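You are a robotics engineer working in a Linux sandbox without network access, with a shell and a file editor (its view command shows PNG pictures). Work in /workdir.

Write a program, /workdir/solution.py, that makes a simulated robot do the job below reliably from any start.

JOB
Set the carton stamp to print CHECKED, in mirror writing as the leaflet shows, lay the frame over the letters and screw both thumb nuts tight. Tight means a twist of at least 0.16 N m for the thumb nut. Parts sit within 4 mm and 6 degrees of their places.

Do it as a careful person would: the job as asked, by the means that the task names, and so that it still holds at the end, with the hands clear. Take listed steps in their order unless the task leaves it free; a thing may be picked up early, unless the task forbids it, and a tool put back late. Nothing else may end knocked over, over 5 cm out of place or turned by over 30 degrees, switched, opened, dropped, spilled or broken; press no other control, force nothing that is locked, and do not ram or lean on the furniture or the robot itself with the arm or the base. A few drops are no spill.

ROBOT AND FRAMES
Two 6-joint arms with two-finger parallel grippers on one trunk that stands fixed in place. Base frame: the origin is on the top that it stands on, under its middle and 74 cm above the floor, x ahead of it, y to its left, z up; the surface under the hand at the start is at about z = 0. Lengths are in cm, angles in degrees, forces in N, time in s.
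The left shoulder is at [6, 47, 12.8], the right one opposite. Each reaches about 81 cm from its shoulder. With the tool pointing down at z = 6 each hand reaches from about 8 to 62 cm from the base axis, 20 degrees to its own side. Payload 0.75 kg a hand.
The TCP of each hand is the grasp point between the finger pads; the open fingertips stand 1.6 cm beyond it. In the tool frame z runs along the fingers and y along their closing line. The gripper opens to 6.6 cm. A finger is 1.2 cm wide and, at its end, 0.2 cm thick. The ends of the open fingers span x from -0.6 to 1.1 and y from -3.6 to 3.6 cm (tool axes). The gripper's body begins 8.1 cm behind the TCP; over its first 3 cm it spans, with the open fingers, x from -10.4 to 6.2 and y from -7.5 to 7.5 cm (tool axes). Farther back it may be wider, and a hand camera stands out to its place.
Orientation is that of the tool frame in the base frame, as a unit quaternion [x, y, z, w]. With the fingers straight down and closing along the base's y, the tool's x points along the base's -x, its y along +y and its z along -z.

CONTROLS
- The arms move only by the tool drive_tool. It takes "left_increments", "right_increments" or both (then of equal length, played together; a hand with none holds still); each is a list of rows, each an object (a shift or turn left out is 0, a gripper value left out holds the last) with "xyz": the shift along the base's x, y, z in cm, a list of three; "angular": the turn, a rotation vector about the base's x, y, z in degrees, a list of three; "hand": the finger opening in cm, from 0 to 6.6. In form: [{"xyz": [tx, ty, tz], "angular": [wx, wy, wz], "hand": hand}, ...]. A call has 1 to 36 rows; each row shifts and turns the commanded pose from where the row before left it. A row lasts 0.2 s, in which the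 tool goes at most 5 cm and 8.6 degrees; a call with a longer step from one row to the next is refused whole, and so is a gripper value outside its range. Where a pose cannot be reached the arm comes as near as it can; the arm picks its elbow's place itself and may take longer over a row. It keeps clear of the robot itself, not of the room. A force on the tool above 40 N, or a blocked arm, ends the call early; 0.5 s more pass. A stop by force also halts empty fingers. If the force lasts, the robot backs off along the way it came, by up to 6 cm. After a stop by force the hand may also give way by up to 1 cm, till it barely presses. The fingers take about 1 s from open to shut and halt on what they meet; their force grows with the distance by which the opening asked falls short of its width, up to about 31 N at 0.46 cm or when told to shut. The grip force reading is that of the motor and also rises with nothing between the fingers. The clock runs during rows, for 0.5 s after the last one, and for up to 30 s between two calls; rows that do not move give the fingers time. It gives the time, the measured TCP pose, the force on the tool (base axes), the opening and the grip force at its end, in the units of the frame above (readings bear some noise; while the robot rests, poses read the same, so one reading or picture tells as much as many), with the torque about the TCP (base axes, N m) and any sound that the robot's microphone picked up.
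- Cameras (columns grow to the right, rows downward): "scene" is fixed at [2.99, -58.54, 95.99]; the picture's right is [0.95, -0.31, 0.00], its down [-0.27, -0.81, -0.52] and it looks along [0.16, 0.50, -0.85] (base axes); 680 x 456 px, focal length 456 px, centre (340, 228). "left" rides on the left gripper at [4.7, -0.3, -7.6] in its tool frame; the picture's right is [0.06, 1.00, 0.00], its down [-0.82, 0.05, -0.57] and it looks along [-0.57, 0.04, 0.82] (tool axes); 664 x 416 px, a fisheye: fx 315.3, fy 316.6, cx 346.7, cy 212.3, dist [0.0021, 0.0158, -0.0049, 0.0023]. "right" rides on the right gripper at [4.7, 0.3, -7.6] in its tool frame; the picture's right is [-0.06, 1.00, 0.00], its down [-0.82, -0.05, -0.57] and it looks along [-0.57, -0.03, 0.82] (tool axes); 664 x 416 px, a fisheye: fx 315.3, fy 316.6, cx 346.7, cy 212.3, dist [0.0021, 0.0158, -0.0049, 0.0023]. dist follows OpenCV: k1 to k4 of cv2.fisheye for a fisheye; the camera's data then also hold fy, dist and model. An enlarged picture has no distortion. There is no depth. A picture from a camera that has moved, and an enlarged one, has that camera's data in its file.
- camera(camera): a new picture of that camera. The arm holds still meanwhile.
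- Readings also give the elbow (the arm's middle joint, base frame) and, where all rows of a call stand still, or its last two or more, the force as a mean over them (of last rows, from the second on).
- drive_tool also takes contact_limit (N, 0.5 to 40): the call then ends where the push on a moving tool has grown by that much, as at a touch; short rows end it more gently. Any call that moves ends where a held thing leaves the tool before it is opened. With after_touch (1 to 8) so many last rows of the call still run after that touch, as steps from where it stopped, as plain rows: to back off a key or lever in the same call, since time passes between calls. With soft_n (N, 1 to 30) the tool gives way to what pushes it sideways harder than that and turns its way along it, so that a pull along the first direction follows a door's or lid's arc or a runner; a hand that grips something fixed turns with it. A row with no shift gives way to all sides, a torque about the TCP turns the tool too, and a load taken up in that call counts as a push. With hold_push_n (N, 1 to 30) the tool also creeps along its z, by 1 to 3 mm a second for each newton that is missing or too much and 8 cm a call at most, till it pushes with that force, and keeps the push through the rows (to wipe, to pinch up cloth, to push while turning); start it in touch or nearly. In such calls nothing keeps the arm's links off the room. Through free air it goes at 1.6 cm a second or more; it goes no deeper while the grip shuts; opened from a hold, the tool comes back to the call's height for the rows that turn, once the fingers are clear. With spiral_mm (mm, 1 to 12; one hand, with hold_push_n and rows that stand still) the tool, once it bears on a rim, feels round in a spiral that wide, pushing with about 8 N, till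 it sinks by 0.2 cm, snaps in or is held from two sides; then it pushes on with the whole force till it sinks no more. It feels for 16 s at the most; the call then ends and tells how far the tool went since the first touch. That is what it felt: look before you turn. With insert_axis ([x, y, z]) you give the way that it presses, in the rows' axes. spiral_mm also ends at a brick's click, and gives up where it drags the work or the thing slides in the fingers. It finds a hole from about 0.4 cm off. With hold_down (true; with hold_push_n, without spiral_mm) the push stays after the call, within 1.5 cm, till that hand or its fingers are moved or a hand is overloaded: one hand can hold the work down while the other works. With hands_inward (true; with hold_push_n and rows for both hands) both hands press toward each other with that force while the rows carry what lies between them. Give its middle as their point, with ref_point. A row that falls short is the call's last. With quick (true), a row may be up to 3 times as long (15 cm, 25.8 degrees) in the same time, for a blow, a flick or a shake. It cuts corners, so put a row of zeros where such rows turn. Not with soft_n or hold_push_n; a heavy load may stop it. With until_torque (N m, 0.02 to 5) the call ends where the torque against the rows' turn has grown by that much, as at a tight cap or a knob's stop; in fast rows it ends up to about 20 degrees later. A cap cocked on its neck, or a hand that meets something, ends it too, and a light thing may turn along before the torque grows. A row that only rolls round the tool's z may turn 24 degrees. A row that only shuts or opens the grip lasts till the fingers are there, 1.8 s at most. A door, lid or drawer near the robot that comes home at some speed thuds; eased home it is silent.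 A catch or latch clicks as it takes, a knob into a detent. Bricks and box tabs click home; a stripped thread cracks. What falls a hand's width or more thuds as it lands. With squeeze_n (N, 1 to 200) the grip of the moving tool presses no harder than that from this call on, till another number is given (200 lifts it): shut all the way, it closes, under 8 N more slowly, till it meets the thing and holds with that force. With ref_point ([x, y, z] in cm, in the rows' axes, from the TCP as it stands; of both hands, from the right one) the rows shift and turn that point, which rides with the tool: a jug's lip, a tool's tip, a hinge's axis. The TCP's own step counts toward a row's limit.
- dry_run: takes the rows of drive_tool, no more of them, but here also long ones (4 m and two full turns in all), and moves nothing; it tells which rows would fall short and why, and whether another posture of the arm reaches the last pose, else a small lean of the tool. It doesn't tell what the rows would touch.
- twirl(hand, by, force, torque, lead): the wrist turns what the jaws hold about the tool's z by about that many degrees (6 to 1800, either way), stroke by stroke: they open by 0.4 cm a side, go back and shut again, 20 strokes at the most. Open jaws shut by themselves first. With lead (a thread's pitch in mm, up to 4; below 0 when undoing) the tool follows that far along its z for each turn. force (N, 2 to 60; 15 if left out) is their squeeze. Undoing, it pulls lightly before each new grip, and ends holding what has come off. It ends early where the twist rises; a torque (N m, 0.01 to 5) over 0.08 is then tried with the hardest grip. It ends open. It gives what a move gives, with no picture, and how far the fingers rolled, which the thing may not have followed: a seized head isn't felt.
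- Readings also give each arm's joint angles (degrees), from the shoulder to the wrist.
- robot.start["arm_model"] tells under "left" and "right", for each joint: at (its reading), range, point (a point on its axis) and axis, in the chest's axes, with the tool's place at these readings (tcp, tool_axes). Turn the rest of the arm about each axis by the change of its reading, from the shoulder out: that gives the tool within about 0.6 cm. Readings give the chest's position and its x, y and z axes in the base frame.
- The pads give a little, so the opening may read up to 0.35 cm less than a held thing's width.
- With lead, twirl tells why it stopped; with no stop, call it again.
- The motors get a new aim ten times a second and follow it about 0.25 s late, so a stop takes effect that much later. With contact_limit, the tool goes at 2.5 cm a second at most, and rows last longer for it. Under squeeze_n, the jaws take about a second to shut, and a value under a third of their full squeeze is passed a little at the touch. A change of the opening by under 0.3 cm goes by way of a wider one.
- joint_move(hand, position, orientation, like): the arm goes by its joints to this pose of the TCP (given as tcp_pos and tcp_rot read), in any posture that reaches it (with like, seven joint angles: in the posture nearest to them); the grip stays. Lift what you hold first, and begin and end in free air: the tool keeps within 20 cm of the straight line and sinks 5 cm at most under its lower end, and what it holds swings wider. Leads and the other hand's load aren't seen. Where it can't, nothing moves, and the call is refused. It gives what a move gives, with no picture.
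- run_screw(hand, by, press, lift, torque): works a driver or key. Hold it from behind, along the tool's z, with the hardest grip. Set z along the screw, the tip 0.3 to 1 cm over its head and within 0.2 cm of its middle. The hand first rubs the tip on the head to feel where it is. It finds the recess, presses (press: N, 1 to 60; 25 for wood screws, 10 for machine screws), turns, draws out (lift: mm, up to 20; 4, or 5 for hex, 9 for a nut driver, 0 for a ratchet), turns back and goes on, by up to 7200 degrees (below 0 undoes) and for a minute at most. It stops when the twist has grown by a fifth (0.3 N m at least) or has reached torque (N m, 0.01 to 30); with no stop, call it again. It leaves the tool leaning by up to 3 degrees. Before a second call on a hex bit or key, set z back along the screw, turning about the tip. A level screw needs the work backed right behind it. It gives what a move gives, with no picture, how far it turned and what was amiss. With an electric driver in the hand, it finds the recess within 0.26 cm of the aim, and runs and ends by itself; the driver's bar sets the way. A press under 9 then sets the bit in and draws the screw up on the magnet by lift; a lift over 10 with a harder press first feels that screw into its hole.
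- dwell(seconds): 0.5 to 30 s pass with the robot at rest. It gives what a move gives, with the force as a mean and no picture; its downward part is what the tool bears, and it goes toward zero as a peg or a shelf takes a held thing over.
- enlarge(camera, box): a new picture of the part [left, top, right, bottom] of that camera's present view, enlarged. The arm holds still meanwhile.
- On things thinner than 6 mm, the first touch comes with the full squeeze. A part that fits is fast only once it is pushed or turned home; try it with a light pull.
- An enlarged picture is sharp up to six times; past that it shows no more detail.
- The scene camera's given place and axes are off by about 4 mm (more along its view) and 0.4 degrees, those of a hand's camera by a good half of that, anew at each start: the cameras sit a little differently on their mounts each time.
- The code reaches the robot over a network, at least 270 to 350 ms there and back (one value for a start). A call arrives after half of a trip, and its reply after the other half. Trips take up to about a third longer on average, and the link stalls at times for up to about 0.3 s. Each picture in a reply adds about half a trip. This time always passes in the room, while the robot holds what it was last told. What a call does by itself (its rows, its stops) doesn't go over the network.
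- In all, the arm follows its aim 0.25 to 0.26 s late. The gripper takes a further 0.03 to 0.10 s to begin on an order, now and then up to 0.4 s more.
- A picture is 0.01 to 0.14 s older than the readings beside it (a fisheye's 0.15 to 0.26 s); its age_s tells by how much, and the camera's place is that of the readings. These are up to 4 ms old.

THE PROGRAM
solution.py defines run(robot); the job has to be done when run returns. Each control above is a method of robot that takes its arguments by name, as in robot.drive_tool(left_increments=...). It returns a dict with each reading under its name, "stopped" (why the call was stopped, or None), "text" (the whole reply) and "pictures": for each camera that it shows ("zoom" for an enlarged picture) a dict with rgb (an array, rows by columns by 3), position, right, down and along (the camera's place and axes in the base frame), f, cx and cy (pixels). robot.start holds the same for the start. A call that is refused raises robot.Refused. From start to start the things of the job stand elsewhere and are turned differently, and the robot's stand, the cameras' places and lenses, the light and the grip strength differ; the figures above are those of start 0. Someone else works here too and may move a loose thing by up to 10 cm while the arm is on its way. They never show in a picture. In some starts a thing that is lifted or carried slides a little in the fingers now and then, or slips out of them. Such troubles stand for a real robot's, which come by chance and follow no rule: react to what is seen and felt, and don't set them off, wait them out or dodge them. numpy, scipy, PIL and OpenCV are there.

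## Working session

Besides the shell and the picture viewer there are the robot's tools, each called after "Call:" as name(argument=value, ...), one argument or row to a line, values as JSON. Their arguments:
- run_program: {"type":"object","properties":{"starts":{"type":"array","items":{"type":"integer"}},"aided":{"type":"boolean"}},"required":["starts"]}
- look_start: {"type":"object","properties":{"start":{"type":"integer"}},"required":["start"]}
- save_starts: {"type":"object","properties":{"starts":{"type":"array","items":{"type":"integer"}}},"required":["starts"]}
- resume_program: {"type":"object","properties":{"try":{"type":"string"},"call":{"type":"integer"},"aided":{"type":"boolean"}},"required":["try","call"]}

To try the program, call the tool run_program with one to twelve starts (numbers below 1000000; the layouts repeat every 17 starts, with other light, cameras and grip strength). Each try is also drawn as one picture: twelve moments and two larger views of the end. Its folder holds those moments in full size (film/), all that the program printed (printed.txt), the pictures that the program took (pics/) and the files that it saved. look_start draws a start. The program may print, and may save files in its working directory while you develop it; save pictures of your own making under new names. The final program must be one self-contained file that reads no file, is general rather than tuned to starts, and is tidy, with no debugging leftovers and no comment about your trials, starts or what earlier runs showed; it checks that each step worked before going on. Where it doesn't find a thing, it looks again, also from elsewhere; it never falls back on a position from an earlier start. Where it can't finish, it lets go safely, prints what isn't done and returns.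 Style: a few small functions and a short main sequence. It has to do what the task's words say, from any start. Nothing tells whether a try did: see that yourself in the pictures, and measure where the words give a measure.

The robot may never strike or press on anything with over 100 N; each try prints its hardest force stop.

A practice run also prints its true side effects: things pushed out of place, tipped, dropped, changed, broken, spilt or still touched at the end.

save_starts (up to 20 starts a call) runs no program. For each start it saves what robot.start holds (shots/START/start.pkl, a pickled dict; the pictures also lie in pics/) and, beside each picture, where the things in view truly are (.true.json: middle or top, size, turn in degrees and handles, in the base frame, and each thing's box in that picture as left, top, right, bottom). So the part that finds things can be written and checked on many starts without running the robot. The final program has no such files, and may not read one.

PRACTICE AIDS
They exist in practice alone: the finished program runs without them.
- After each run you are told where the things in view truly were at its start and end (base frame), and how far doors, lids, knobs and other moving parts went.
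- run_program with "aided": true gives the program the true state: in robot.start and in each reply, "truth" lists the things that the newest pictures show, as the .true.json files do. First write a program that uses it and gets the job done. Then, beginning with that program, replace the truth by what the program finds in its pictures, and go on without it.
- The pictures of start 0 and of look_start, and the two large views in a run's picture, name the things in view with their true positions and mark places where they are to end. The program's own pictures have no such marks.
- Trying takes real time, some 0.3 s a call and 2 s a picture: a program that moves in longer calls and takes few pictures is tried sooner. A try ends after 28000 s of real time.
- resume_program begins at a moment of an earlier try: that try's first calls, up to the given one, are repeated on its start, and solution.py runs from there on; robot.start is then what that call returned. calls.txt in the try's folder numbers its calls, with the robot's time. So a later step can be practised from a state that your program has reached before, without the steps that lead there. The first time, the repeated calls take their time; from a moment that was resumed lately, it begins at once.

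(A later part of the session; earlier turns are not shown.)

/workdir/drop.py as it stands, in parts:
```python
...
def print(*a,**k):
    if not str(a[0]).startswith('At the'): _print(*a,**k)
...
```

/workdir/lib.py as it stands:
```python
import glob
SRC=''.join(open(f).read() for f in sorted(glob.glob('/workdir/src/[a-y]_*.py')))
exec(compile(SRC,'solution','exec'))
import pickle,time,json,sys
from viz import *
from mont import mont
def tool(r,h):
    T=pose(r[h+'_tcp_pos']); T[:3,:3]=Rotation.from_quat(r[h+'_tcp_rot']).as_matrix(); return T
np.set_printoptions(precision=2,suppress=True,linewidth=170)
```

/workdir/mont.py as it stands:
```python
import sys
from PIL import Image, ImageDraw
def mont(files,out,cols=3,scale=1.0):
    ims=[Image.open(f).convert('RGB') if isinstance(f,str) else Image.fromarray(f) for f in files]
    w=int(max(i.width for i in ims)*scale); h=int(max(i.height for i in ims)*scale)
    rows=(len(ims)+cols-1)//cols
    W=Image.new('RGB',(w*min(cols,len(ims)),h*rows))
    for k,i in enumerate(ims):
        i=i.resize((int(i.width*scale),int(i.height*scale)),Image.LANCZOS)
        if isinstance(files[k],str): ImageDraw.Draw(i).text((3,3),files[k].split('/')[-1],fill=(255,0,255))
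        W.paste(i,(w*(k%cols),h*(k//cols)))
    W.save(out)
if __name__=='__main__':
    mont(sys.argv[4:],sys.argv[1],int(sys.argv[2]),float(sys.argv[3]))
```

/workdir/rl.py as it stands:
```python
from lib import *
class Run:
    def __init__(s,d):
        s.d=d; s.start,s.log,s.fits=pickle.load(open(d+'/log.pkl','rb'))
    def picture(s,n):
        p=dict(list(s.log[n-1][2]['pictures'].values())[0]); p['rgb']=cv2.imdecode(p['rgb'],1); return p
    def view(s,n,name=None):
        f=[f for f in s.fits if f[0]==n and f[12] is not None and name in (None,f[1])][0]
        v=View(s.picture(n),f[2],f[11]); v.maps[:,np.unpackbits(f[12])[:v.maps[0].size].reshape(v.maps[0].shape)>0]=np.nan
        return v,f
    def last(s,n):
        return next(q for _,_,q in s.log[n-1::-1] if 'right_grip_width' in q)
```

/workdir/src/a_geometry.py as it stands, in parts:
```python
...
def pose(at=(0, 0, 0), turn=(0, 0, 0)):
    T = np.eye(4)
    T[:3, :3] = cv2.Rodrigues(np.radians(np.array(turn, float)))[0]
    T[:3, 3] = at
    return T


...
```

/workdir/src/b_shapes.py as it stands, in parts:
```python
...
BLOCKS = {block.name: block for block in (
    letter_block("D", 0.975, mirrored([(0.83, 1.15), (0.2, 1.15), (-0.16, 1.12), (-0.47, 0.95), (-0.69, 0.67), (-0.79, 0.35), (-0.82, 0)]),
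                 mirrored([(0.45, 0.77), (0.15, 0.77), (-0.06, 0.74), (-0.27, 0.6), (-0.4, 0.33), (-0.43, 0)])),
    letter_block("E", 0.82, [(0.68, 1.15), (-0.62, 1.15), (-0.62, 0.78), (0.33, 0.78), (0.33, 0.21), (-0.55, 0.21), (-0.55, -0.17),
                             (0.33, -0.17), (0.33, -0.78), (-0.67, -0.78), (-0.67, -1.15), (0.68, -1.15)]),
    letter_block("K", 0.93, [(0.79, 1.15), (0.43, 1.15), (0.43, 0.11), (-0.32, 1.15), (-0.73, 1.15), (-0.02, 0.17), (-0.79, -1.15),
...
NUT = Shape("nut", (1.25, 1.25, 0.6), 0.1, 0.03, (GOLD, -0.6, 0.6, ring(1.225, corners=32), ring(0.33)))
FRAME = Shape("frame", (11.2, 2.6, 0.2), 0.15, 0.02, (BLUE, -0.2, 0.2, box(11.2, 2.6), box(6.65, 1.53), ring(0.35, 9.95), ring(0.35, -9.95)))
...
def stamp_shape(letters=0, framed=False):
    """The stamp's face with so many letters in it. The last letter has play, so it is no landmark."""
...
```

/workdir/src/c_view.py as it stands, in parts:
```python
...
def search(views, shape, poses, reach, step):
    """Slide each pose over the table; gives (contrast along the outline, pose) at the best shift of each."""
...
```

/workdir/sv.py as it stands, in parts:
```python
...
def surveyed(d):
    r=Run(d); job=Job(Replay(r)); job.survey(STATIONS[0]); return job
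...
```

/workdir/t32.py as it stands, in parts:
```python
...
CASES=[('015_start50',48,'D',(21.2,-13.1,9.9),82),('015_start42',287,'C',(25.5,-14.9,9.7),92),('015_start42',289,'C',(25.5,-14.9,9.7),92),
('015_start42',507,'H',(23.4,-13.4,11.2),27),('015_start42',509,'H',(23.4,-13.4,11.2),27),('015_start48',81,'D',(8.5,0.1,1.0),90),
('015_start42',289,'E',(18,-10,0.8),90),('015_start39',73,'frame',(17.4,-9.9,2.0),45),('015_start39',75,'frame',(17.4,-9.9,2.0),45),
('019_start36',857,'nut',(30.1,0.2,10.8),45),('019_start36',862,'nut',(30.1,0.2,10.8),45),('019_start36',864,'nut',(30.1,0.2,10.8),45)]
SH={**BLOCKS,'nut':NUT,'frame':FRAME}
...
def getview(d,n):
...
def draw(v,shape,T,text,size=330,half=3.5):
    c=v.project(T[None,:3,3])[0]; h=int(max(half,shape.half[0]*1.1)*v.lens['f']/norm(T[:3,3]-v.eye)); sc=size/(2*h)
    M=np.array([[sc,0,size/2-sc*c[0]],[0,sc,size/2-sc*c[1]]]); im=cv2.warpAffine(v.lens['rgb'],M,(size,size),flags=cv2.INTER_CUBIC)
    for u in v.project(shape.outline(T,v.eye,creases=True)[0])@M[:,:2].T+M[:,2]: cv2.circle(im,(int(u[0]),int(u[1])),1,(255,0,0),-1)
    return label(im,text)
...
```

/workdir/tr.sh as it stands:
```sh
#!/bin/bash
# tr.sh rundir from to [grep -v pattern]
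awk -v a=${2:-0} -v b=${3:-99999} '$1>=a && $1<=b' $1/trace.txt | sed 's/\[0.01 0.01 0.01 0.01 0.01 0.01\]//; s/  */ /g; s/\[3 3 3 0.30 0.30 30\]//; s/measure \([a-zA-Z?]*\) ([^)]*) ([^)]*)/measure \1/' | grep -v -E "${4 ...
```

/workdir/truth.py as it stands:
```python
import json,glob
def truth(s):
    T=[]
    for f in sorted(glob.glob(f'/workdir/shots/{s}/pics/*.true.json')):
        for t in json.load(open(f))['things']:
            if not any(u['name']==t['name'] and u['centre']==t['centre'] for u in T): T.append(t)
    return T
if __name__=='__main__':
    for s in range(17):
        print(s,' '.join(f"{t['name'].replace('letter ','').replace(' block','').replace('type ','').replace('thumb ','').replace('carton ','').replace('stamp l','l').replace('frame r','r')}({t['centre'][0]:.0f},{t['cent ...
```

Call:
run_program(
  starts=[2,6,10,12],
  aided=true,
)

```text
start 2: the program ran to its end; ended at 70 s after 32 calls; force stops 0; side effects: none; picture: runs/021_start2/film.png
truly, at the start (base frame, cm): letter d block middle [11.4, 27.9, 1.3], turned -92.0 degrees; letter e block middle [36.8, 24.8, 1.7], turned 25.0 degrees; letter k block middle [40.6, -0.3, 1.3], turned 70.0 degrees; letter c block middle [45.5, 27.6, 1.3], turned 174.0 degrees; letter e block middle [15.7, -2.1, 1.3], turned -72.0 degrees; letter h block middle [22.5, 16.8, 1.3], turned 12.0 degrees; letter c block middle [37.1, 16.1, 1.7], turned 95.0 degrees; type frame middle [40.9, -39.4, 1.6], turned -72.0 degrees; thumb nut middle [10.9, -18.3, 0.6], turned 169.0 degrees; thumb nut middle [38.6, -5.7, 0.6], turned -78.0 degrees; carton stamp middle [30.0, -10.0, 5.8], turned -90.0 degrees; type tray middle [33.6, 19.1, 0.5], turned -91.0 degrees; letter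 a block middle [36.8, 11.2, 1.7], turned -93.0 degrees; stamp leaflet middle [62.5, -8.3, 13.3], turned -99.0 degrees; frame rest middle [40.9, -39.4, 0.7], turned -72.0 degrees
truly, at the end (base frame, cm): letter d block middle [11.4, 27.9, 1.3], turned -92.0 degrees; letter e block middle [36.8, 24.8, 1.7], turned 25.0 degrees; letter k block middle [40.6, -0.3, 1.3], turned 70.0 degrees; letter c block middle [45.5, 27.6, 1.3], turned 174.0 degrees; letter e block middle [15.7, -2.1, 1.3], turned -72.0 degrees; letter h block middle [22.5, 16.8, 1.3], turned 12.0 degrees; letter c block middle [37.1, 16.1, 1.7], turned 95.0 degrees; type frame middle [40.9, -39.4, 1.6], turned -72.0 degrees; thumb nut middle [10.9, -18.3, 0.6], turned 169.0 degrees; thumb nut middle [38.6, -5.7, 0.6], turned -78.0 degrees; carton stamp middle [30.0, -10.0, 5.8], turned -90.0 degrees; letter a block middle [36.8, 11.2, 1.7], turned -93.0 degrees; stamp leaflet middle [62.5, -8.3, 13.3], turned -99.0 degrees; type tray middle [33.6, 19.1, 0.5], turned -91.0 degrees; frame rest middle [40.9, -39.4, 0.7], turned -72.0 degrees
"solution.py", line 1247, in lay_frame
    arm, place = self.bring(shape, place, 1.8, (0.6, 0.5, 0.8), aside=-0.04)
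                 ~~~~~~~~~~^^^^^^^^^^^^^^^^^^^^^^^^^^^^^^^^^^^^^^^^^^^^^^^^^
  File "solution.py", line 1196, in bring
    arm = self.fetch(shape, place)
  File "solution.py", line 1148, in fetch
    plan = self.approach(thing, place)
  File "solution.py", line 1410, in g
    try: r=f(*a,**k)
           ~^^^^^^^^
  File "solution.py", line 1089, in approach
    self.inspect(plan.arm, thing)
    ~~~~~~~~~~~~^^^^^^^^^^^^^^^^^
  File "solution.py", line 1410, in g
    try: r=f(*a,**k)
           ~^^^^^^^^
  File "solution.py", line 876, in inspect
    found = self.identify(view, thing)
  File "solution.py", line 870, in identify
    fits += [recognise(view, thing.at, shape, floor, lambda found: found.seen > 0.7) for shape in {thing.shape, *self.missing(LETTERS * block)}]
             ~~~~~~~~~^^^^^^^^^^^^^^^^^^^^^^^^^^^^^^^^^^^^^^^^^^^^^^^^^^^^^^^^^^^^^^
  File "solution.py", line 1413, in g
    say('<' if enter else ' ',name,'' if enter else args,'=',show(r),extra(a,r,len(TAP.log)-n) if extra else ''); return r
                                                             ~~~~^^^
  File "solution.py", line 1400, in show
    if isinstance(x,Fit): return '%s%s sh%.2f bl%.2f seen%.2f'%(x.shape.name,brief(x.pose),x.share,x.blue,x.seen)
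                                                                ^^^^^^^^^^^^
AttributeError: 'NoneType' object has no attribute 'name'

calls 32 pics 13 sim 70 real 140 cpu 61 troubles 0

start 6: the program ran to its end; ended at 100 s after 50 calls; force stops 0; side effects: none; picture: runs/021_start6/film.png
truly, at the start (base frame, cm): letter d block middle [17.5, 2.6, 1.3], turned -86.0 degrees; letter e block middle [44.9, -6.1, 1.3], turned -93.0 degrees; letter k block middle [30.6, 28.2, 1.7], turned -77.0 degrees; letter c block middle [49.0, 9.2, 1.3], turned -53.0 degrees; letter e block middle [39.1, -6.2, 1.3], turned -49.0 degrees; letter h block middle [22.2, 22.8, 1.3], turned 118.0 degrees; letter c block middle [41.3, -16.5, 1.3], turned -25.0 degrees; type frame middle [39.4, -46.7, 1.6], turned -127.0 degrees; thumb nut middle [20.7, -18.5, 0.6], turned 72.0 degrees; thumb nut middle [39.4, -23.4, 0.6], turned -89.0 degrees; carton stamp middle [30.0, -15.0, 5.8], turned -90.0 degrees; letter a block middle [35.3, 10.2, 1.7], turned -91.0 degrees; type tray middle [31.8, 18.0, 0.5], turned -89.0 degrees; stamp leaflet middle [61.3, -16.8, 13.3], turned -95.0 degrees; frame rest middle [39.4, -46.7, 0.7], turned -127.0 degrees
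truly, at the end (base frame, cm): letter d block middle [17.5, 2.6, 1.3], turned -86.0 degrees; letter e block middle [44.9, -6.1, 1.3], turned -93.0 degrees; letter k block middle [30.6, 28.2, 1.7], turned -77.0 degrees; letter c block middle [49.0, 9.2, 1.3], turned -53.0 degrees; letter e block middle [39.1, -6.2, 1.3], turned -49.0 degrees; letter h block middle [22.2, 22.8, 1.3], turned 118.0 degrees; letter c block middle [41.3, -16.5, 1.3], turned -25.0 degrees; type frame middle [21.0, -15.8, 1.0], turned 102.0 degrees; thumb nut middle [20.7, -18.5, 0.6], turned 72.0 degrees; thumb nut middle [39.4, -23.4, 0.6], turned -89.0 degrees; carton stamp middle [30.0, -15.0, 5.8], turned -90.0 degrees; stamp leaflet middle [61.3, -16.8, 13.3], turned -95.0 degrees; type tray middle [31.8, 18.0, 0.5], turned -89.0 degrees; letter a block middle [35.3, 10.2, 1.7], turned -91.0 degrees; frame rest middle [39.4, -46.7, 0.7], turned -127.0 degrees
Traceback (most recent call last):
  File "solution.py", line 1447, in run
    try: _run(TAP)
         ~~~~^^^^^
  File "solution.py", line 1359, in experiment
    ok=job.persist(step,shape,place); print(shape.name,ok,end='; ')
  File "solution.py", line 1301, in persist
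    self.recover(place)
    ~~~~~~~~~~~~^^^^^^^
  File "solution.py", line 1410, in g
    try: r=f(*a,**k)
           ~^^^^^^^^
  File "solution.py", line 1163, in recover
    self.look_around(at * [1, 1, 0])
    ~~~~~~~~~~~~~~~~^^^^^^^^^^^^^^^^
  File "solution.py", line 1352, in look2
    if nm==state['name']: T[nm+str(t.get('centre'))]='%s%s y%s t%s'%(nm,t.get('centre'),t.get('yaw'),t.get('tilt'))
                            ~~^~~~~~~~~~~~~~~~~~~~~
TypeError: unsupported operand type(s) for +: 'NoneType' and 'str'

calls 50 pics 17 sim 99 real 162 cpu 58 troubles 1

start 10: the program ran to its end; ended at 344 s after 125 calls; force stops 0; side effects: none; picture: runs/021_start10/film.png
truly, at the start (base frame, cm): letter d block middle [15.1, 21.1, 1.3], turned 79.0 degrees; letter e block middle [38.5, -10.6, 1.3], turned -116.0 degrees; letter k block middle [30.9, 36.6, 1.3], turned 144.0 degrees; letter c block middle [47.4, 21.3, 1.3], turned 5.0 degrees; letter e block middle [20.8, 16.5, 1.3], turned -19.0 degrees; letter h block middle [40.0, 3.5, 1.3], turned 29.0 degrees; letter c block middle [17.9, -5.3, 1.3], turned 48.0 degrees; type frame middle [26.6, -39.8, 1.6], turned -94.0 degrees; thumb nut middle [15.0, -11.7, 0.6], turned 25.0 degrees; thumb nut middle [22.2, -20.6, 0.6], turned 88.0 degrees; frame rest middle [26.6, -39.8, 0.7], turned -94.0 degrees; type tray middle [33.0, 19.5, 0.5], turned -90.0 degrees; letter a block middle [36.3, 11.7, 1.7], turned -92.0 degrees; carton stamp middle [30.0, -10.0, 5.8], turned -90.0 degrees
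truly, at the end (base frame, cm): letter d block middle [15.1, 21.1, 1.3], turned 79.0 degrees; letter e block middle [38.5, -10.6, 1.3], turned -116.0 degrees; letter k block middle [30.9, 36.6, 1.3], turned 144.0 degrees; letter c block middle [47.4, 21.3, 1.3], turned 5.0 degrees; letter e block middle [20.8, 16.5, 1.3], turned -19.0 degrees; letter h block middle [40.0, 3.5, 1.3], turned 29.0 degrees; letter c block middle [17.9, -5.3, 1.3], turned 48.0 degrees; type frame middle [29.8, -13.8, 10.1], turned 113.0 degrees; thumb nut middle [15.0, -11.7, 0.6], turned 25.0 degrees; thumb nut middle [22.2, -20.6, 0.6], turned 88.0 degrees; frame rest middle [26.6, -39.8, 0.7], turned -94.0 degrees; type tray middle [33.0, 19.5, 0.5], turned -90.0 degrees; carton stamp middle [30.0, -10.0, 5.8], turned -90.0 degrees; letter a block middle [36.3, 11.7, 1.7], turned -92.0 degrees
frame False; calls 125 pics 36 sim 344 real 410 cpu 152 troubles 8

start 12: the program ran to its end; ended at 33 s after 27 calls; force stops 0; side effects: none; picture: runs/021_start12/film.png
truly, at the start (base frame, cm): letter d block middle [44.4, -8.2, 1.3], turned -176.0 degrees; letter e block middle [21.0, 36.4, 1.3], turned 69.0 degrees; letter k block middle [53.1, 16.2, 1.3], turned -107.0 degrees; letter c block middle [49.6, 29.9, 1.3], turned -27.0 degrees; letter e block middle [13.7, 25.4, 1.3], turned -34.0 degrees; letter h block middle [9.0, 12.3, 1.3], turned -125.0 degrees; letter c block middle [48.9, -2.4, 1.3], turned 128.0 degrees; type frame middle [39.3, -35.3, 1.6], turned -96.0 degrees; thumb nut middle [30.8, -30.0, 0.6], turned 36.0 degrees; thumb nut middle [50.3, -38.2, 0.6], turned -5.0 degrees; carton stamp middle [30.0, -10.0, 5.8], turned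 -90.0 degrees; letter a block middle [36.3, 11.7, 1.7], turned -92.0 degrees; type tray middle [33.0, 19.5, 0.5], turned -90.0 degrees; frame rest middle [39.3, -35.3, 0.7], turned -96.0 degrees; stamp leaflet middle [63.8, -8.7, 13.3], turned -93.0 degrees
truly, at the end (base frame, cm): letter e block middle [21.0, 36.4, 1.3], turned 69.0 degrees; letter k block middle [53.1, 16.2, 1.3], turned -107.0 degrees; letter c block middle [49.6, 29.9, 1.3], turned -27.0 degrees; letter e block middle [13.7, 25.4, 1.3], turned -34.0 degrees; letter h block middle [9.0, 12.3, 1.3], turned -125.0 degrees; letter c block middle [48.9, -2.4, 1.3], turned 128.0 degrees; type frame middle [39.3, -35.3, 1.6], turned -96.0 degrees; thumb nut middle [30.8, -30.0, 0.6], turned 36.0 degrees; thumb nut middle [50.3, -38.2, 0.6], turned -5.0 degrees; frame rest middle [39.3, -35.3, 0.7], turned -96.0 degrees; carton stamp middle [30.0, -10.0, 5.8], turned -90.0 degrees; type tray middle [33.0, 19.5, 0.5], turned -90.0 degrees
Traceback (most recent call last):
  File "solution.py", line 1447, in run
    try: _run(TAP)
         ~~~~^^^^^
  File "solution.py", line 1356, in experiment
    job.survey(STATIONS[0])
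    ~~~~~~~~~~^^^^^^^^^^^^^
  File "solution.py", line 1410, in g
    try: r=f(*a,**k)
           ~^^^^^^^^
  File "solution.py", line 772, in survey
    self.scan(views)
    ~~~~~~~~~^^^^^^^
  File "solution.py", line 854, in scan
    found = recognise(view, at, shape, floor, self.plausible) if shape else read_letter(view, at)
            ~~~~~~~~~^^^^^^^^^^^^^^^^^^^^^^^^^^^^^^^^^^^^^^^^
  File "solution.py", line 1413, in g
    say('<' if enter else ' ',name,'' if enter else args,'=',show(r),extra(a,r,len(TAP.log)-n) if extra else ''); return r
                                                             ~~~~^^^
  File "solution.py", line 1400, in show
    if isinstance(x,Fit): return '%s%s sh%.2f bl%.2f seen%.2f'%(x.shape.name,brief(x.pose),x.share,x.blue,x.seen)
                                                                ^^^^^^^^^^^^
AttributeError: 'NoneType' object has no attribute 'name'

calls 27 pics 12 sim 32 real 87 cpu 26 troubles 0
```

```bash
cd /workdir && sed -i "s/if isinstance(x,Fit): return/if isinstance(x,Fit): return 'nofit' if x.shape is None else/" dev.py && sed -i "s/if nm==state\['name'\]:/if nm and nm==state['name']:/" drop.py && ./tr.sh runs/021_start2 27 40 "File|Trace|\^" 260 | head -20; ./tr.sh runs/021_start10 27 999 "measure |move|read_letter" 260; ./tr.sh runs/021_start6 27 999 "measure |move|read_letter|File" 260
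```

```text
 27 32.0 measure stamp (29.97 -8.63 9.10 y-90.0 t0.0) [0.02 0.02 0.02 0.10 0.10 0.10] 1.50 = (29.96 -8.97 9.10 y-87.9 t0.0) #13 sh0.98 e [ 0. 0.01 0.01 -0.57 0.23 -0.06]
 27 32.0 measure stamp (29.96 -8.97 9.10 y-87.9 t0.0) [0.02 0.02 0.02 0.10 0.10 0.10] 3 = (29.81 -10.17 9.11 y-90.7 t0.0) #13 sh0.85 e [-0.21 -0.23 -0.1 -1. 1.01 -3.42]
 27 32.0 measure stamp (29.86 -10.15 9.10 y-90.7 t0.0) [0.02 0.02 0.02 0.10 0.10 0.10] 3 = (29.82 -10.12 9.10 y-90.6 t0.0) #13 sh0.98 e [-0.07 -0.37 -0.07 -1.32 -0.03 -3.16]
 27 32.0 measure stamp (29.82 -10.12 9.10 y-90.6 t0.0) [0.02 0.02 0.02 0.10 0.10 0.10] 3 = (29.84 -10.18 9.10 y-90.6 t0.0) #13 sh0.98 e [-0.26 -0.26 -0.13 -1.28 0.73 -2.98]
 27 32.0 measure stamp (29.85 -10.18 9.10 y-90.6 t0.0) [0.02 0.02 0.02 0.10 0.10 0.10] 3 = None #27 sh0.55 e [0. 0. 0. 0. 0. 0.]
 27 32.0 measure stamp (29.85 -10.18 9.10 y-90.6 t0.0) [0.02 0.02 0.02 0.10 0.10 0.10] 3 = (29.76 -10.36 9.06 y-90.5 t0.0) #27 sh0.97 e [ 0.13 0.23 -0.08 2.68 0.95 1.06]
 27 32.0 measure stamp (29.73 -10.33 9.10 y-90.5 t0.0) [0.02 0.02 0.02 0.10 0.10 0.10] 3 = None #13 sh0.00 e [-0.47 -0.21 -0.13 -0.63 1.3 -3.1 ]
 27 32.0 measure stamp (29.73 -10.33 9.10 y-90.5 t0.0) [0.02 0.02 0.02 0.10 0.10 0.10] 3 = (29.77 -10.29 9.10 y-90.4 t0.0) #13 sh0.95 e [-0.07 -0.48 -0.15 -1.45 -0.14 -2.64]
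 27 32.0 measure stamp (29.77 -10.29 9.10 y-90.4 t0.0) [0.02 0.02 0.02 0.10 0.10 0.10] 3 = (29.63 -10.20 9.10 y-90.1 t0.0) #27 sh0.95 e [-0.09 0.21 -0.07 1.25 2.63 1.28]
 27 32.0 measure stamp (29.61 -10.20 9.10 y-90.1 t0.0) [0.02 0.02 0.02 0.10 0.10 0.10] 3 = None #27 sh0.00 e [-0.13 0.2 -0.07 0.82 2.76 1.31]
 27 32.0 measure stamp (29.61 -10.20 9.10 y-90.1 t0.0) [0.02 0.02 0.02 0.10 0.10 0.10] 3 = (29.54 -10.26 9.11 y-90.3 t0.0) #13 sh0.94 e [ 0.17 -0.55 -0.16 -1.08 -0.46 -2.51]
 27 32.0 measure stamp (29.53 -10.26 9.10 y-90.3 t0.0) [0.02 0.02 0.02 0.10 0.10 0.10] 3 = (29.53 -10.24 9.10 y-90.2 t0.0) #27 sh0.92 e [ 0.03 0.23 -0.05 2.53 1.51 1.45]
 27 32.0 measure stamp (29.53 -10.24 9.10 y-90.2 t0.0) [0.02 0.02 0.02 0.10 0.10 0.10] 3 = None #27 sh0.00 e [ 0.2 0.2 -0.04 3. -0.34 1.64]
 27 32.0 recognise [ 38.34 -34. 1.9 ] frame 0.80 <bound method Scene.plausible of <<run_path>.Job object at 0x7f427f39a270>> = frame(36.83 -34.31 8.75 y120.9 t41.8) sh0.52 bl0.60 seen0.73 #13
 27 32.0 recognise [ 38.52 -34.27 1.9 ] frame 0.80 <bound method Scene.plausible of <<run_path>.Job object at 0x7f427f39a270>> = frame(40.36 -40.26 1.35 y107.2 t1.1) sh0.92 bl0.92 seen1.00 #13
 27 32.0 read_letter [36.39 11.25 2.7 ] = A(36.55 11.18 1.66 y-93.2 t1.1) sh0.95 bl0.89 seen1.00 #27
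 27 32.0 read_letter [15.84 -2.25 2.7 ] = E(15.20 -2.06 1.32 y-77.1 t1.0) sh0.68 bl0.70 seen0.51 #13
 27 32.0 read_letter [15.59 -2.49 2.7 ] = E(15.21 -2.36 1.29 y-72.0 t0.5) sh0.73 bl0.86 seen0.61 #27
 27 32.0 read_letter [15.4 -2.67 2.7 ] = E(15.34 -2.11 1.26 y-70.2 t0.2) sh0.79 bl0.58 seen1.00 #13
 27 32.0 read_letter [ 29.29 -22.65 2.7 ] = C(28.96 -23.18 1.35 y88.9 t1.5) sh0.00 bl0.30 seen1.00 #13
 27 35.1 recognise [ 26.69 -39.52 1.9 ] frame 0.80 <bound method Scene.plausible of <<run_path>.Job object at 0x7fc1e079a270>> = frame(26.83 -39.86 1.25 y85.9 t0.9) sh0.95 bl0.95 seen1.00 #13
 27 35.1 recognise [ 15.75 -11.74 0.8 ] nut 0 <bound method Scene.plausible of <<run_path>.Job object at 0x7fc1e079a270>> = nut(15.38 -11.81 0.72 y160.2 t1.2) sh0.83 bl0.00 seen0.72 #13
 27 35.1 recognise [ 15.21 -11.92 0.8 ] nut 0 <bound method Scene.plausible of <<run_path>.Job object at 0x7fc1e079a270>> = nut(15.36 -11.74 0.00 y-98.9 t1.8) sh0.93 bl0.00 seen1.00 #13
 27 35.1 recognise [ 22.45 -20.75 0.8 ] nut 0 <bound method Scene.plausible of <<run_path>.Job object at 0x7fc1e079a270>> = nut(22.59 -20.71 0.13 y-161.8 t2.0) sh0.83 bl0.00 seen1.00 #13
 27 35.1 recognise [ 22.44 -20.66 0.8 ] nut 0 <bound method Scene.plausible of <<run_path>.Job object at 0x7fc1e079a270>> = nut(22.34 -20.59 0.71 y-141.3 t2.1) sh0.94 bl0.00 seen1.00 #13
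 27 35.1 survey [[22 6 0] [37 9 0] [45 24 0] [30 24 0] [15 22 0] [1 22 0]] = True frame(26.83 -39.86 1.25 y85.9 t0.9) C(18.21 -5.48 1.25 y48.7 t0.1) E(38.81 -10.89 1.14 y-111.0 t2.1) A(36.22 11.46 1.58 y-91.9 t0.8) C(47.25 20.76 1.20 y5.0 t0.9) E(20.82 16.21 1
 27 35.1 > lay_frame frame (0.00 0.00 0.20 y0.0 t0.0)
 27 35.1 > find frame (0.00 0.00 0.20 y0.0 t0.0)
 27 35.1 < find = frame(26.83 -39.86 1.25 y85.9 t0.9) 
 27 35.1 > approach frame(26.83 -39.86 1.25 y85.9 t0.9) (0.00 0.00 0.20 y0.0 t0.0)
 29 68.0 reaches right (26.87 -39.57 2.45 y-94.1 t179.1) = True 
 33 74.6 inspect right frame(26.83 -39.86 1.25 y85.9 t0.9) = None #33
 34 74.6 reaches right (26.71 -39.22 2.64 y-93.6 t180.0) = True 
 34 74.6 < approach = Pick(0.00 right hand(0.28 0.00 1.20 y180.0 t180.0) True) 
 37 78.4 inspect right frame(26.69 -39.49 1.44 y86.4 t0.0) = None #37
 40 84.0 close right = None w 5.10
 42 85.5 measure_held right = None #42 sh0.98 grip [ 0.19 0.02 1.17 0.75 -0.58 -0.13]
 46 96.8 close right = None w 0.02
 46 96.8 INJECT frame (30.48 -10.58 18.22 y89.9 t178.3)
 46 96.8 ! lay_frame injected slip
 46 96.8 > recover (0.00 0.00 0.20 y0.0 t0.0)
 53 109.1 recognise [ 29.21 -13.43 11. ] frame 9.10 <bound method Scene.plausible of <<run_path>.Job object at 0x7fc1e079a270>> = frame(29.97 -13.96 10.10 y113.7 t20.7) sh0.90 bl0.98 seen0.94 #51
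 53 109.1 DROPPED frame[29.8, -13.8, 10.1] y113.0 t19 | FOUND frame(29.97 -13.96 10.10 y113.7 t20.7)
 53 109.1 < recover = None 
 53 109.1 > lay_frame frame (0.00 0.00 0.20 y0.0 t0.0)
 53 109.1 > find frame (0.00 0.00 0.20 y0.0 t0.0)
 53 109.1 < find = frame(29.97 -13.96 10.10 y113.7 t20.7) 
 53 109.1 > approach frame(29.97 -13.96 10.10 y113.7 t20.7) (0.00 0.00 0.20 y0.0 t0.0)
 54 109.1 reaches right (30.49 -14.08 14.21 y113.7 t159.3) = True 
 57 130.7 inspect right frame(29.97 -13.96 10.10 y113.7 t20.7) = None #57
 57 130.7 ! approach the frame is out of reach
 57 130.7 ! lay_frame the frame is out of reach
 57 130.7 > recover (0.00 0.00 0.20 y0.0 t0.0)
 64 142.6 recognise [ 29.69 -13.89 11. ] frame 9.10 <bound method Scene.plausible of <<run_path>.Job object at 0x7fc1e079a270>> = frame(30.00 -13.84 9.97 y113.1 t20.4) sh0.89 bl0.97 seen1.00 #62
 64 142.6 DROPPED frame[29.8, -13.8, 10.1] y113.0 t19 | FOUND frame(30.00 -13.84 9.97 y113.1 t20.4)
 64 142.6 < recover = None 
 64 142.6 > lay_frame frame (0.00 0.00 0.20 y0.0 t0.0)
 64 142.6 > find frame (0.00 0.00 0.20 y0.0 t0.0)
 64 142.6 < find = frame(30.00 -13.84 9.97 y113.1 t20.4) 
 64 142.6 > approach frame(30.00 -13.84 9.97 y113.1 t20.4) (0.00 0.00 0.20 y0.0 t0.0)
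 65 142.6 reaches right (30.50 -13.95 14.09 y113.1 t159.6) = True 
 68 167.6 inspect right frame(30.00 -13.84 9.97 y113.1 t20.4) = None #68
 68 167.6 ! approach the frame is out of reach
 68 167.6 ! lay_frame the frame is out of reach
 68 167.6 > recover (0.00 0.00 0.20 y0.0 t0.0)
 75 179.4 recognise [ 29.66 -13.83 11. ] frame 9.10 <bound method Scene.plausible of <<run_path>.Job object at 0x7fc1e079a270>> = frame(29.96 -13.82 10.02 y113.1 t20.7) sh0.90 bl0.98 seen0.99 #73
 75 179.4 DROPPED frame[29.8, -13.8, 10.1] y113.0 t19 | FOUND frame(29.96 -13.82 10.02 y113.1 t20.7)
 75 179.4 < recover = None 
 75 179.4 > lay_frame frame (0.00 0.00 0.20 y0.0 t0.0)
 75 179.4 > find frame (0.00 0.00 0.20 y0.0 t0.0)
 75 179.4 < find = frame(29.96 -13.82 10.02 y113.1 t20.7) 
 75 179.4 > approach frame(29.96 -13.82 10.02 y113.1 t20.7) (0.00 0.00 0.20 y0.0 t0.0)
 76 179.4 reaches right (30.47 -13.91 14.14 y113.1 t159.3) = True 
 79 202.9 inspect right frame(29.96 -13.82 10.02 y113.1 t20.7) = None #79
 79 202.9 ! approach the frame is out of reach
 79 202.9 ! lay_frame the frame is out of reach
 79 202.9 > recover (0.00 0.00 0.20 y0.0 t0.0)
 86 214.8 recognise [ 29.65 -13.87 11. ] frame 9.10 <bound method Scene.plausible of <<run_path>.Job object at 0x7fc1e079a270>> = frame(29.97 -13.86 9.97 y113.1 t20.7) sh0.89 bl0.97 seen0.99 #84
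 86 214.8 DROPPED frame[29.8, -13.8, 10.1] y113.0 t19 | FOUND frame(29.97 -13.86 9.97 y113.1 t20.7)
 86 214.8 < recover = None 
 86 214.8 > lay_frame frame (0.00 0.00 0.20 y0.0 t0.0)
 86 214.8 > find frame (0.00 0.00 0.20 y0.0 t0.0)
 86 214.8 < find = frame(29.97 -13.86 9.97 y113.1 t20.7) 
 86 214.8 > approach frame(29.97 -13.86 9.97 y113.1 t20.7) (0.00 0.00 0.20 y0.0 t0.0)
 87 214.8 reaches right (30.47 -13.97 14.09 y113.1 t159.3) = True 
 90 236.9 inspect right frame(29.97 -13.86 9.97 y113.1 t20.7) = None #90
 90 236.9 ! approach the frame is out of reach
 90 236.9 ! lay_frame the frame is out of reach
 90 236.9 > recover (0.00 0.00 0.20 y0.0 t0.0)
 97 248.3 recognise [ 29.64 -13.78 11. ] frame 9.10 <bound method Scene.plausible of <<run_path>.Job object at 0x7fc1e079a270>> = frame(29.98 -13.77 9.99 y112.8 t20.6) sh0.90 bl0.98 seen0.98 #95
 97 248.3 DROPPED frame[29.8, -13.8, 10.1] y113.0 t19 | FOUND frame(29.98 -13.77 9.99 y112.8 t20.6)
 97 248.3 < recover = None 
 97 248.3 > lay_frame frame (0.00 0.00 0.20 y0.0 t0.0)
 97 248.3 > find frame (0.00 0.00 0.20 y0.0 t0.0)
 97 248.3 < find = frame(29.98 -13.77 9.99 y112.8 t20.6) 
 97 248.3 > approach frame(29.98 -13.77 9.99 y112.8 t20.6) (0.00 0.00 0.20 y0.0 t0.0)
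 98 248.3 reaches right (30.48 -13.87 14.11 y112.8 t159.4) = True 
 101 272.9 inspect right frame(29.98 -13.77 9.99 y112.8 t20.6) = None #101
 101 272.9 ! approach the frame is out of reach
 101 272.9 ! lay_frame the frame is out of reach
 101 272.9 > recover (0.00 0.00 0.20 y0.0 t0.0)
 108 284.8 recognise [ 29.55 -13.8 11. ] frame 9.10 <bound method Scene.plausible of <<run_path>.Job object at 0x7fc1e079a270>> = frame(29.97 -13.88 9.97 y113.3 t20.7) sh0.90 bl0.98 seen0.98 #106
 108 284.8 DROPPED frame[29.8, -13.8, 10.1] y113.0 t19 | FOUND frame(29.97 -13.88 9.97 y113.3 t20.7)
 108 284.8 < recover = None 
 108 284.8 > lay_frame frame (0.00 0.00 0.20 y0.0 t0.0)
 108 284.8 > find frame (0.00 0.00 0.20 y0.0 t0.0)
 108 284.8 < find = frame(29.97 -13.88 9.97 y113.3 t20.7) 
 108 284.8 > approach frame(29.97 -13.88 9.97 y113.3 t20.7) (0.00 0.00 0.20 y0.0 t0.0)
 109 284.8 reaches right (30.48 -13.99 14.09 y113.3 t159.3) = True 
 112 305.9 inspect right frame(29.97 -13.88 9.97 y113.3 t20.7) = None #112
 112 305.9 ! approach the frame is out of reach
 112 305.9 ! lay_frame the frame is out of reach
 112 305.9 > recover (0.00 0.00 0.20 y0.0 t0.0)
 119 317.3 recognise [ 29.63 -13.85 11. ] frame 9.10 <bound method Scene.plausible of <<run_path>.Job object at 0x7fc1e079a270>> = frame(29.96 -13.83 9.97 y113.1 t20.5) sh0.90 bl0.98 seen0.99 #117
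 119 317.3 DROPPED frame[29.8, -13.8, 10.1] y113.0 t19 | FOUND frame(29.96 -13.83 9.97 y113.1 t20.5)
 119 317.3 < recover = None 
 119 317.3 > lay_frame frame (0.00 0.00 0.20 y0.0 t0.0)
 119 317.3 > find frame (0.00 0.00 0.20 y0.0 t0.0)
 119 317.3 < find = frame(29.96 -13.83 9.97 y113.1 t20.5) 
 119 317.3 > approach frame(29.96 -13.83 9.97 y113.1 t20.5) (0.00 0.00 0.20 y0.0 t0.0)
 120 317.3 reaches right (30.46 -13.94 14.09 y113.1 t159.5) = True 
 123 337.9 inspect right frame(29.96 -13.83 9.97 y113.1 t20.5) = None #123
 123 337.9 ! approach the frame is out of reach
 123 337.9 ! lay_frame the frame is out of reach
 27 31.1 recognise [ 41.55 -44.66 1.9 ] frame 0.80 <bound method Scene.plausible of <<run_path>.Job object at 0x7f0ead4ca270>> = frame(40.02 -46.65 1.03 y53.5 t1.5) sh0.94 bl0.94 seen0.78 #13
 27 31.1 recognise [ 39.61 -23.28 0.8 ] nut 0 <bound method Scene.plausible of <<run_path>.Job object at 0x7f0ead4ca270>> = nut(39.47 -23.22 0.68 y-99.8 t2.2) sh0.88 bl0.00 seen1.00 #13
 27 31.1 recognise [ 21.34 -18.42 0.8 ] nut 0 <bound method Scene.plausible of <<run_path>.Job object at 0x7f0ead4ca270>> = nut(21.32 -18.49 0.05 y82.3 t1.6) sh0.88 bl0.00 seen1.00 #13
 27 31.1 survey [[22 6 0] [37 9 0] [45 24 0] [30 24 0] [15 22 0] [1 22 0]] = True frame(40.02 -46.65 1.03 y53.5 t1.5) A(35.51 9.83 1.58 y-91.1 t1.5) E(39.30 -6.34 1.18 y-48.6 t2.2) D(17.74 2.22 1.22 y-86.3 t0.1) C(41.66 -16.40 1.22 y-26.3 t0.9) K(30.93 27.68 1
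 27 31.1 > lay_frame frame (0.00 0.00 0.20 y0.0 t0.0)
 27 31.1 > find frame (0.00 0.00 0.20 y0.0 t0.0)
 27 31.1 < find = frame(40.02 -46.65 1.03 y53.5 t1.5) 
 27 31.1 > approach frame(40.02 -46.65 1.03 y53.5 t1.5) (0.00 0.00 0.20 y0.0 t0.0)
 29 64.0 reaches right (40.22 -46.45 2.52 y-126.5 t178.5) = True 
 33 69.7 inspect right frame(40.02 -46.65 1.03 y53.5 t1.5) = None #33
 34 69.7 reaches right (39.87 -46.05 2.97 y-128.0 t180.0) = True 
 34 69.7 < approach = Pick(0.30 right hand(0.28 0.00 1.50 y180.0 t180.0) True) 
 36 72.6 inspect right frame(39.69 -46.27 1.47 y52.0 t0.0) = None #36
 38 77.5 close right = None w 5.11
 40 78.9 measure_held right = None #40 sh0.98 grip [0.27 0.02 1.37 0.3 0.05 0.19]
 43 87.5 STOPPED drive_tool stopped in row 2 (right hand): the held thing left the tool; the commanded pose is now the measured one
 43 87.5 ! lay_frame the frame has slipped out of the fingers
 43 87.5 > recover (0.00 0.00 0.20 y0.0 t0.0)
 50 99.1 recognise [ 23.29 -18.34 1.9 ] frame 0.80 <bound method Scene.plausible of <<run_path>.Job object at 0x7f0ead4ca270>> = frame(23.55 -18.32 11.01 y103.1 t76.7) sh0.35 bl0.43 seen0.82 #48
 50 99.1 recognise [ 21.16 -14.65 1.9 ] frame 0.80 <bound method Scene.plausible of <<run_path>.Job object at 0x7f0ead4ca270>> = frame(21.11 -15.60 1.06 y102.0 t1.4) sh0.96 bl0.96 seen0.87 #50
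 50 99.1 Traceback (most recent call last):
```

```bash
cd /workdir && cat > t35.py <<'F'
from rl import *
from t32 import draw
d=sys.argv[1]; r=Run(d); ims=[]
for n in map(int,sys.argv[2:]):
    fs=[f for f in r.fits if f[0]==n]; v,_=r.view(n)
    for f in fs[:2]+sorted(fs[2:],key=lambda f:-f[4])[:2]:
        sh={**BLOCKS,'nut':NUT,'frame':FRAME}.get(f[1]) or stamp_shape(*f[13])
        print(n,f[1],f[3][:3,3],'tilt %.0f'%np.degrees(np.arccos(f[3][2,2])),'sh %.2f bl %.2f seen %.2f'%f[4:7],'start',f[7][:3,3])
        ims.append(draw(v,sh,f[3],'%d %s %.2f'%(n,f[1],f[4]),size=420))
mont(ims,'v/a.png',4)
F
python3 t35.py runs/021_start2 32; ./tr.sh runs/021_start2 27 40 "File|Trace|\^|measure|read_l" 260 | head -20
```

```text
32 nut [31.02 -6.93 10.49] tilt 62 sh 0.06 bl 0.00 seen 1.00 start [30.96 -6.9  10.53]
 27 32.0 recognise [ 38.34 -34. 1.9 ] frame 0.80 <bound method Scene.plausible of <<run_path>.Job object at 0x7f427f39a270>> = frame(36.83 -34.31 8.75 y120.9 t41.8) sh0.52 bl0.60 seen0.73 #13
 27 32.0 recognise [ 38.52 -34.27 1.9 ] frame 0.80 <bound method Scene.plausible of <<run_path>.Job object at 0x7f427f39a270>> = frame(40.36 -40.26 1.35 y107.2 t1.1) sh0.92 bl0.92 seen1.00 #13
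 27 32.0 recognise [32.9 -5.88 9.9 ] nut 9.10 <bound method Scene.plausible of <<run_path>.Job object at 0x7f427f39a270>> = nut(32.36 -5.50 10.53 y88.8 t62.1) sh0.68 bl0.00 seen1.00 #13
 27 32.0 recognise [38.32 -5.99 0.8 ] nut 0 <bound method Scene.plausible of <<run_path>.Job object at 0x7f427f39a270>> = nut(38.39 -6.05 -0.09 y19.2 t2.0) sh0.95 bl0.00 seen1.00 #13
 27 32.0 survey [[22 6 0] [37 9 0] [45 24 0] [30 24 0] [15 22 0] [1 22 0]] = True frame(40.36 -40.26 1.35 y107.2 t1.1) A(36.55 11.18 1.66 y-93.2 t1.1) E(15.34 -2.11 1.26 y-70.2 t0.2) C(36.88 16.16 1.63 y96.1 t0.8) C(45.28 27.36 1.18 y172.4 t0.9) D(11.02 27.36 
 27 32.0 > lay_frame frame (0.00 0.00 0.20 y0.0 t0.0)
 27 32.0 > find frame (0.00 0.00 0.20 y0.0 t0.0)
 27 32.0 < find = nut(32.36 -5.50 10.53 y88.8 t62.1) 
 27 32.0 > approach nut(32.36 -5.50 10.53 y88.8 t62.1) (0.00 0.00 0.20 y0.0 t0.0)
 29 64.9 reaches right (33.03 -5.81 11.81 y-162.6 t157.1) = True 
 31 69.6 move right (35.00 -7.69 18.26 y-162.6 t157.1) 0.80 = None n0 miss [-0.09 0.41 0.56 0.77 -0.13 -0. ] F [-2.4, -1.9, -1.0]
```

View /workdir/v/a.png

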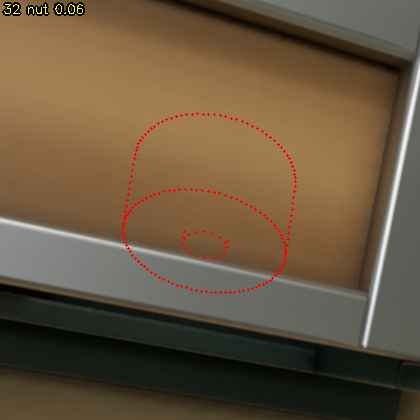

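```bash
cd /workdir && cat > t36.py <<'F'
from sv import *
from t32 import draw,CASES,getview,SH
import lib
_r=_rec
def con(view,r): return [search([view],r.shape,[r.pose],0,s)[0][0] for s in (0.2,0.35)]
def r2(view,at,*a):
    r=_r(view,at,*a)
    if r.shape and r.share>0.45: print(' ',r.shape.name,r.pose[:3,3].round(),'tilt %.0f sh %.2f bl %.2f'%(np.degrees(np.arccos(r.pose[2,2])),r.share,r.blue),np.array(con(view,r)),flush=True)
    return r
lib.recognise=r2
for d in sys.argv[1:]:
    if d=='cases':
        for d,n,nm,at,tilt in CASES:
            print(d,n,tilt,end=''); v=getview(d,n); r2(v,np.array(at),SH[nm],9.1 if at[2]>9 else 0,lambda f:f.seen>0.7)
    else: print(d); surveyed(d)
F
(python3 t36.py cases runs/021_start2 runs/018_start24 > o1.txt & python3 t36.py runs/014_start17 runs/016_start25 runs/019_start3[4568] > o2.txt; wait; cat o1.txt o2.txt)
```

```text
Traceback (most recent call last):
  File "/workdir/t36.py", line 4, in <module>
    _r=_rec
       ^^^^
NameError: name '_rec' is not defined. Did you mean: 'rec'?
Traceback (most recent call last):
  File "/workdir/t36.py", line 4, in <module>
    _r=_rec
       ^^^^
NameError: name '_rec' is not defined. Did you mean: 'rec'?
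```

```bash
cd /workdir && sed -i 's/^_r=_rec/_r=rec/' t36.py; (python3 t36.py cases runs/021_start2 runs/018_start24 > o1.txt & python3 t36.py runs/014_start17 runs/016_start25 runs/019_start3[4568] > o2.txt; wait; cat o1.txt o2.txt)
```

```text
015_start50 48 82  D [ 22. -13.  10.] tilt 90 sh 0.82 bl 0.72 [0.72 0.65]
015_start42 287 92  C [ 26. -14.  10.] tilt 109 sh 0.81 bl 0.69 [0.42 0.38]
015_start42 289 92  C [ 26. -14.   9.] tilt 92 sh 0.89 bl 0.67 [0.36 0.33]
015_start42 507 27  H [ 24. -12.  10.] tilt 91 sh 0.67 bl 0.84 [0.4  0.44]
015_start42 509 27  H [ 24. -13.  11.] tilt 27 sh 0.68 bl 0.92 [0.59 0.61]
015_start48 81 90  D [8. 0. 1.] tilt 101 sh 0.78 bl 0.59 [0.56 0.63]
015_start42 289 90015_start39 73 45  frame [19. -7.  5.] tilt 58 sh 0.56 bl 0.64 [0.47 0.58]
015_start39 75 45  frame [ 19. -10.   4.] tilt 50 sh 0.83 bl 0.91 [0.7  0.86]
019_start36 857 45  nut [30.  0. 11.] tilt 44 sh 0.86 bl 0.00 [0.75 0.76]
019_start36 862 45  nut [30.  0. 10.] tilt 2 sh 0.70 bl 0.00 [0.62 0.81]
019_start36 864 45  nut [30.  0. 10.] tilt 3 sh 0.84 bl 0.00 [0.37 0.68]
runs/021_start2
  frame [ 37. -34.   9.] tilt 42 sh 0.52 bl 0.60 [0.4  0.56]
  frame [ 40. -40.   1.] tilt 1 sh 0.92 bl 0.92 [0.74 0.89]
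  nut [32. -5. 11.] tilt 62 sh 0.68 bl 0.00 [0.32 0.47]
  nut [38. -6. -0.] tilt 2 sh 0.95 bl 0.00 [0.62 0.81]
runs/018_start24
  frame [ 28. -42.   1.] tilt 0 sh 0.95 bl 0.95 [0.76 0.93]
  nut [ 15. -10.  -0.] tilt 2 sh 0.83 bl 0.00 [0.51 0.77]
  nut [ 15. -11.   0.] tilt 0 sh 0.78 bl 0.00 [0.3 0.6]
  nut [ 18. -40.   1.] tilt 2 sh 0.95 bl 0.00 [0.38 0.7 ]
runs/014_start17
  frame [ 37. -36.   1.] tilt 2 sh 0.95 bl 0.95 [0.8  0.93]
  nut [ 41. -18.   0.] tilt 1 sh 0.94 bl 0.00 [0.42 0.59]
  nut [ 21. -45.   0.] tilt 1 sh 0.90 bl 0.00 [0.28 0.52]
  D [ 3. -5.  2.] tilt 153 sh 0.50 bl 0.00 [0.12 0.22]
  D [-10.  56.   2.] tilt 150 sh 0.65 bl 0.00 [0.38 0.5 ]
  D [ 3. -6.  2.] tilt 153 sh 0.51 bl 0.00 [0.2  0.31]
runs/016_start25
  frame [ 27. -37.   1.] tilt 1 sh 0.94 bl 0.94 [0.77 0.88]
  nut [ 17. -11.   1.] tilt 1 sh 0.95 bl 0.00 [0.22 0.37]
  nut [ 33. -10.   0.] tilt 2 sh 0.95 bl 0.00 [0.68 0.88]
  E [19. -3.  1.] tilt 95 sh 0.70 bl 0.00 [0.49 0.61]
  E [18. -3.  2.] tilt 104 sh 0.70 bl 0.91 [0.43 0.5 ]
runs/019_start34
  frame [ 38. -34.   8.] tilt 68 sh 0.45 bl 0.53 [0.45 0.48]
  frame [ 37. -37.   1.] tilt 2 sh 0.95 bl 0.95 [0.8  0.93]
  nut [ 41. -18.  -0.] tilt 2 sh 0.95 bl 0.00 [0.5  0.72]
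  nut [ 21. -45.   0.] tilt 1 sh 0.85 bl 0.00 [0.3  0.52]
runs/019_start35
  frame [ 27. -49.   1.] tilt 1 sh 0.91 bl 0.91 [0.58 0.82]
  nut [ 13. -26.   1.] tilt 1 sh 0.95 bl 0.00 [0.3  0.52]
  nut [ 38. -25.   0.] tilt 1 sh 0.92 bl 0.00 [0.45 0.68]
runs/019_start36
  frame [ 40. -39.   1.] tilt 1 sh 0.97 bl 0.97 [0.79 0.9 ]
  nut [33. -5. 10.] tilt 48 sh 0.46 bl 0.00 [0.46 0.54]
  nut [ 11. -18.   0.] tilt 1 sh 0.90 bl 0.00 [0.32 0.59]
  nut [39. -6.  0.] tilt 2 sh 0.94 bl 0.00 [0.69 0.82]
runs/019_start38
  frame [ 30. -25.   2.] tilt 1 sh 0.94 bl 0.94 [0.83 0.9 ]
  nut [  3. -20.   0.] tilt 2 sh 0.94 bl 0.00 [0.31 0.59]
  nut [ 17. -36.   0.] tilt 2 sh 0.95 bl 0.00 [0.63 0.91]
```

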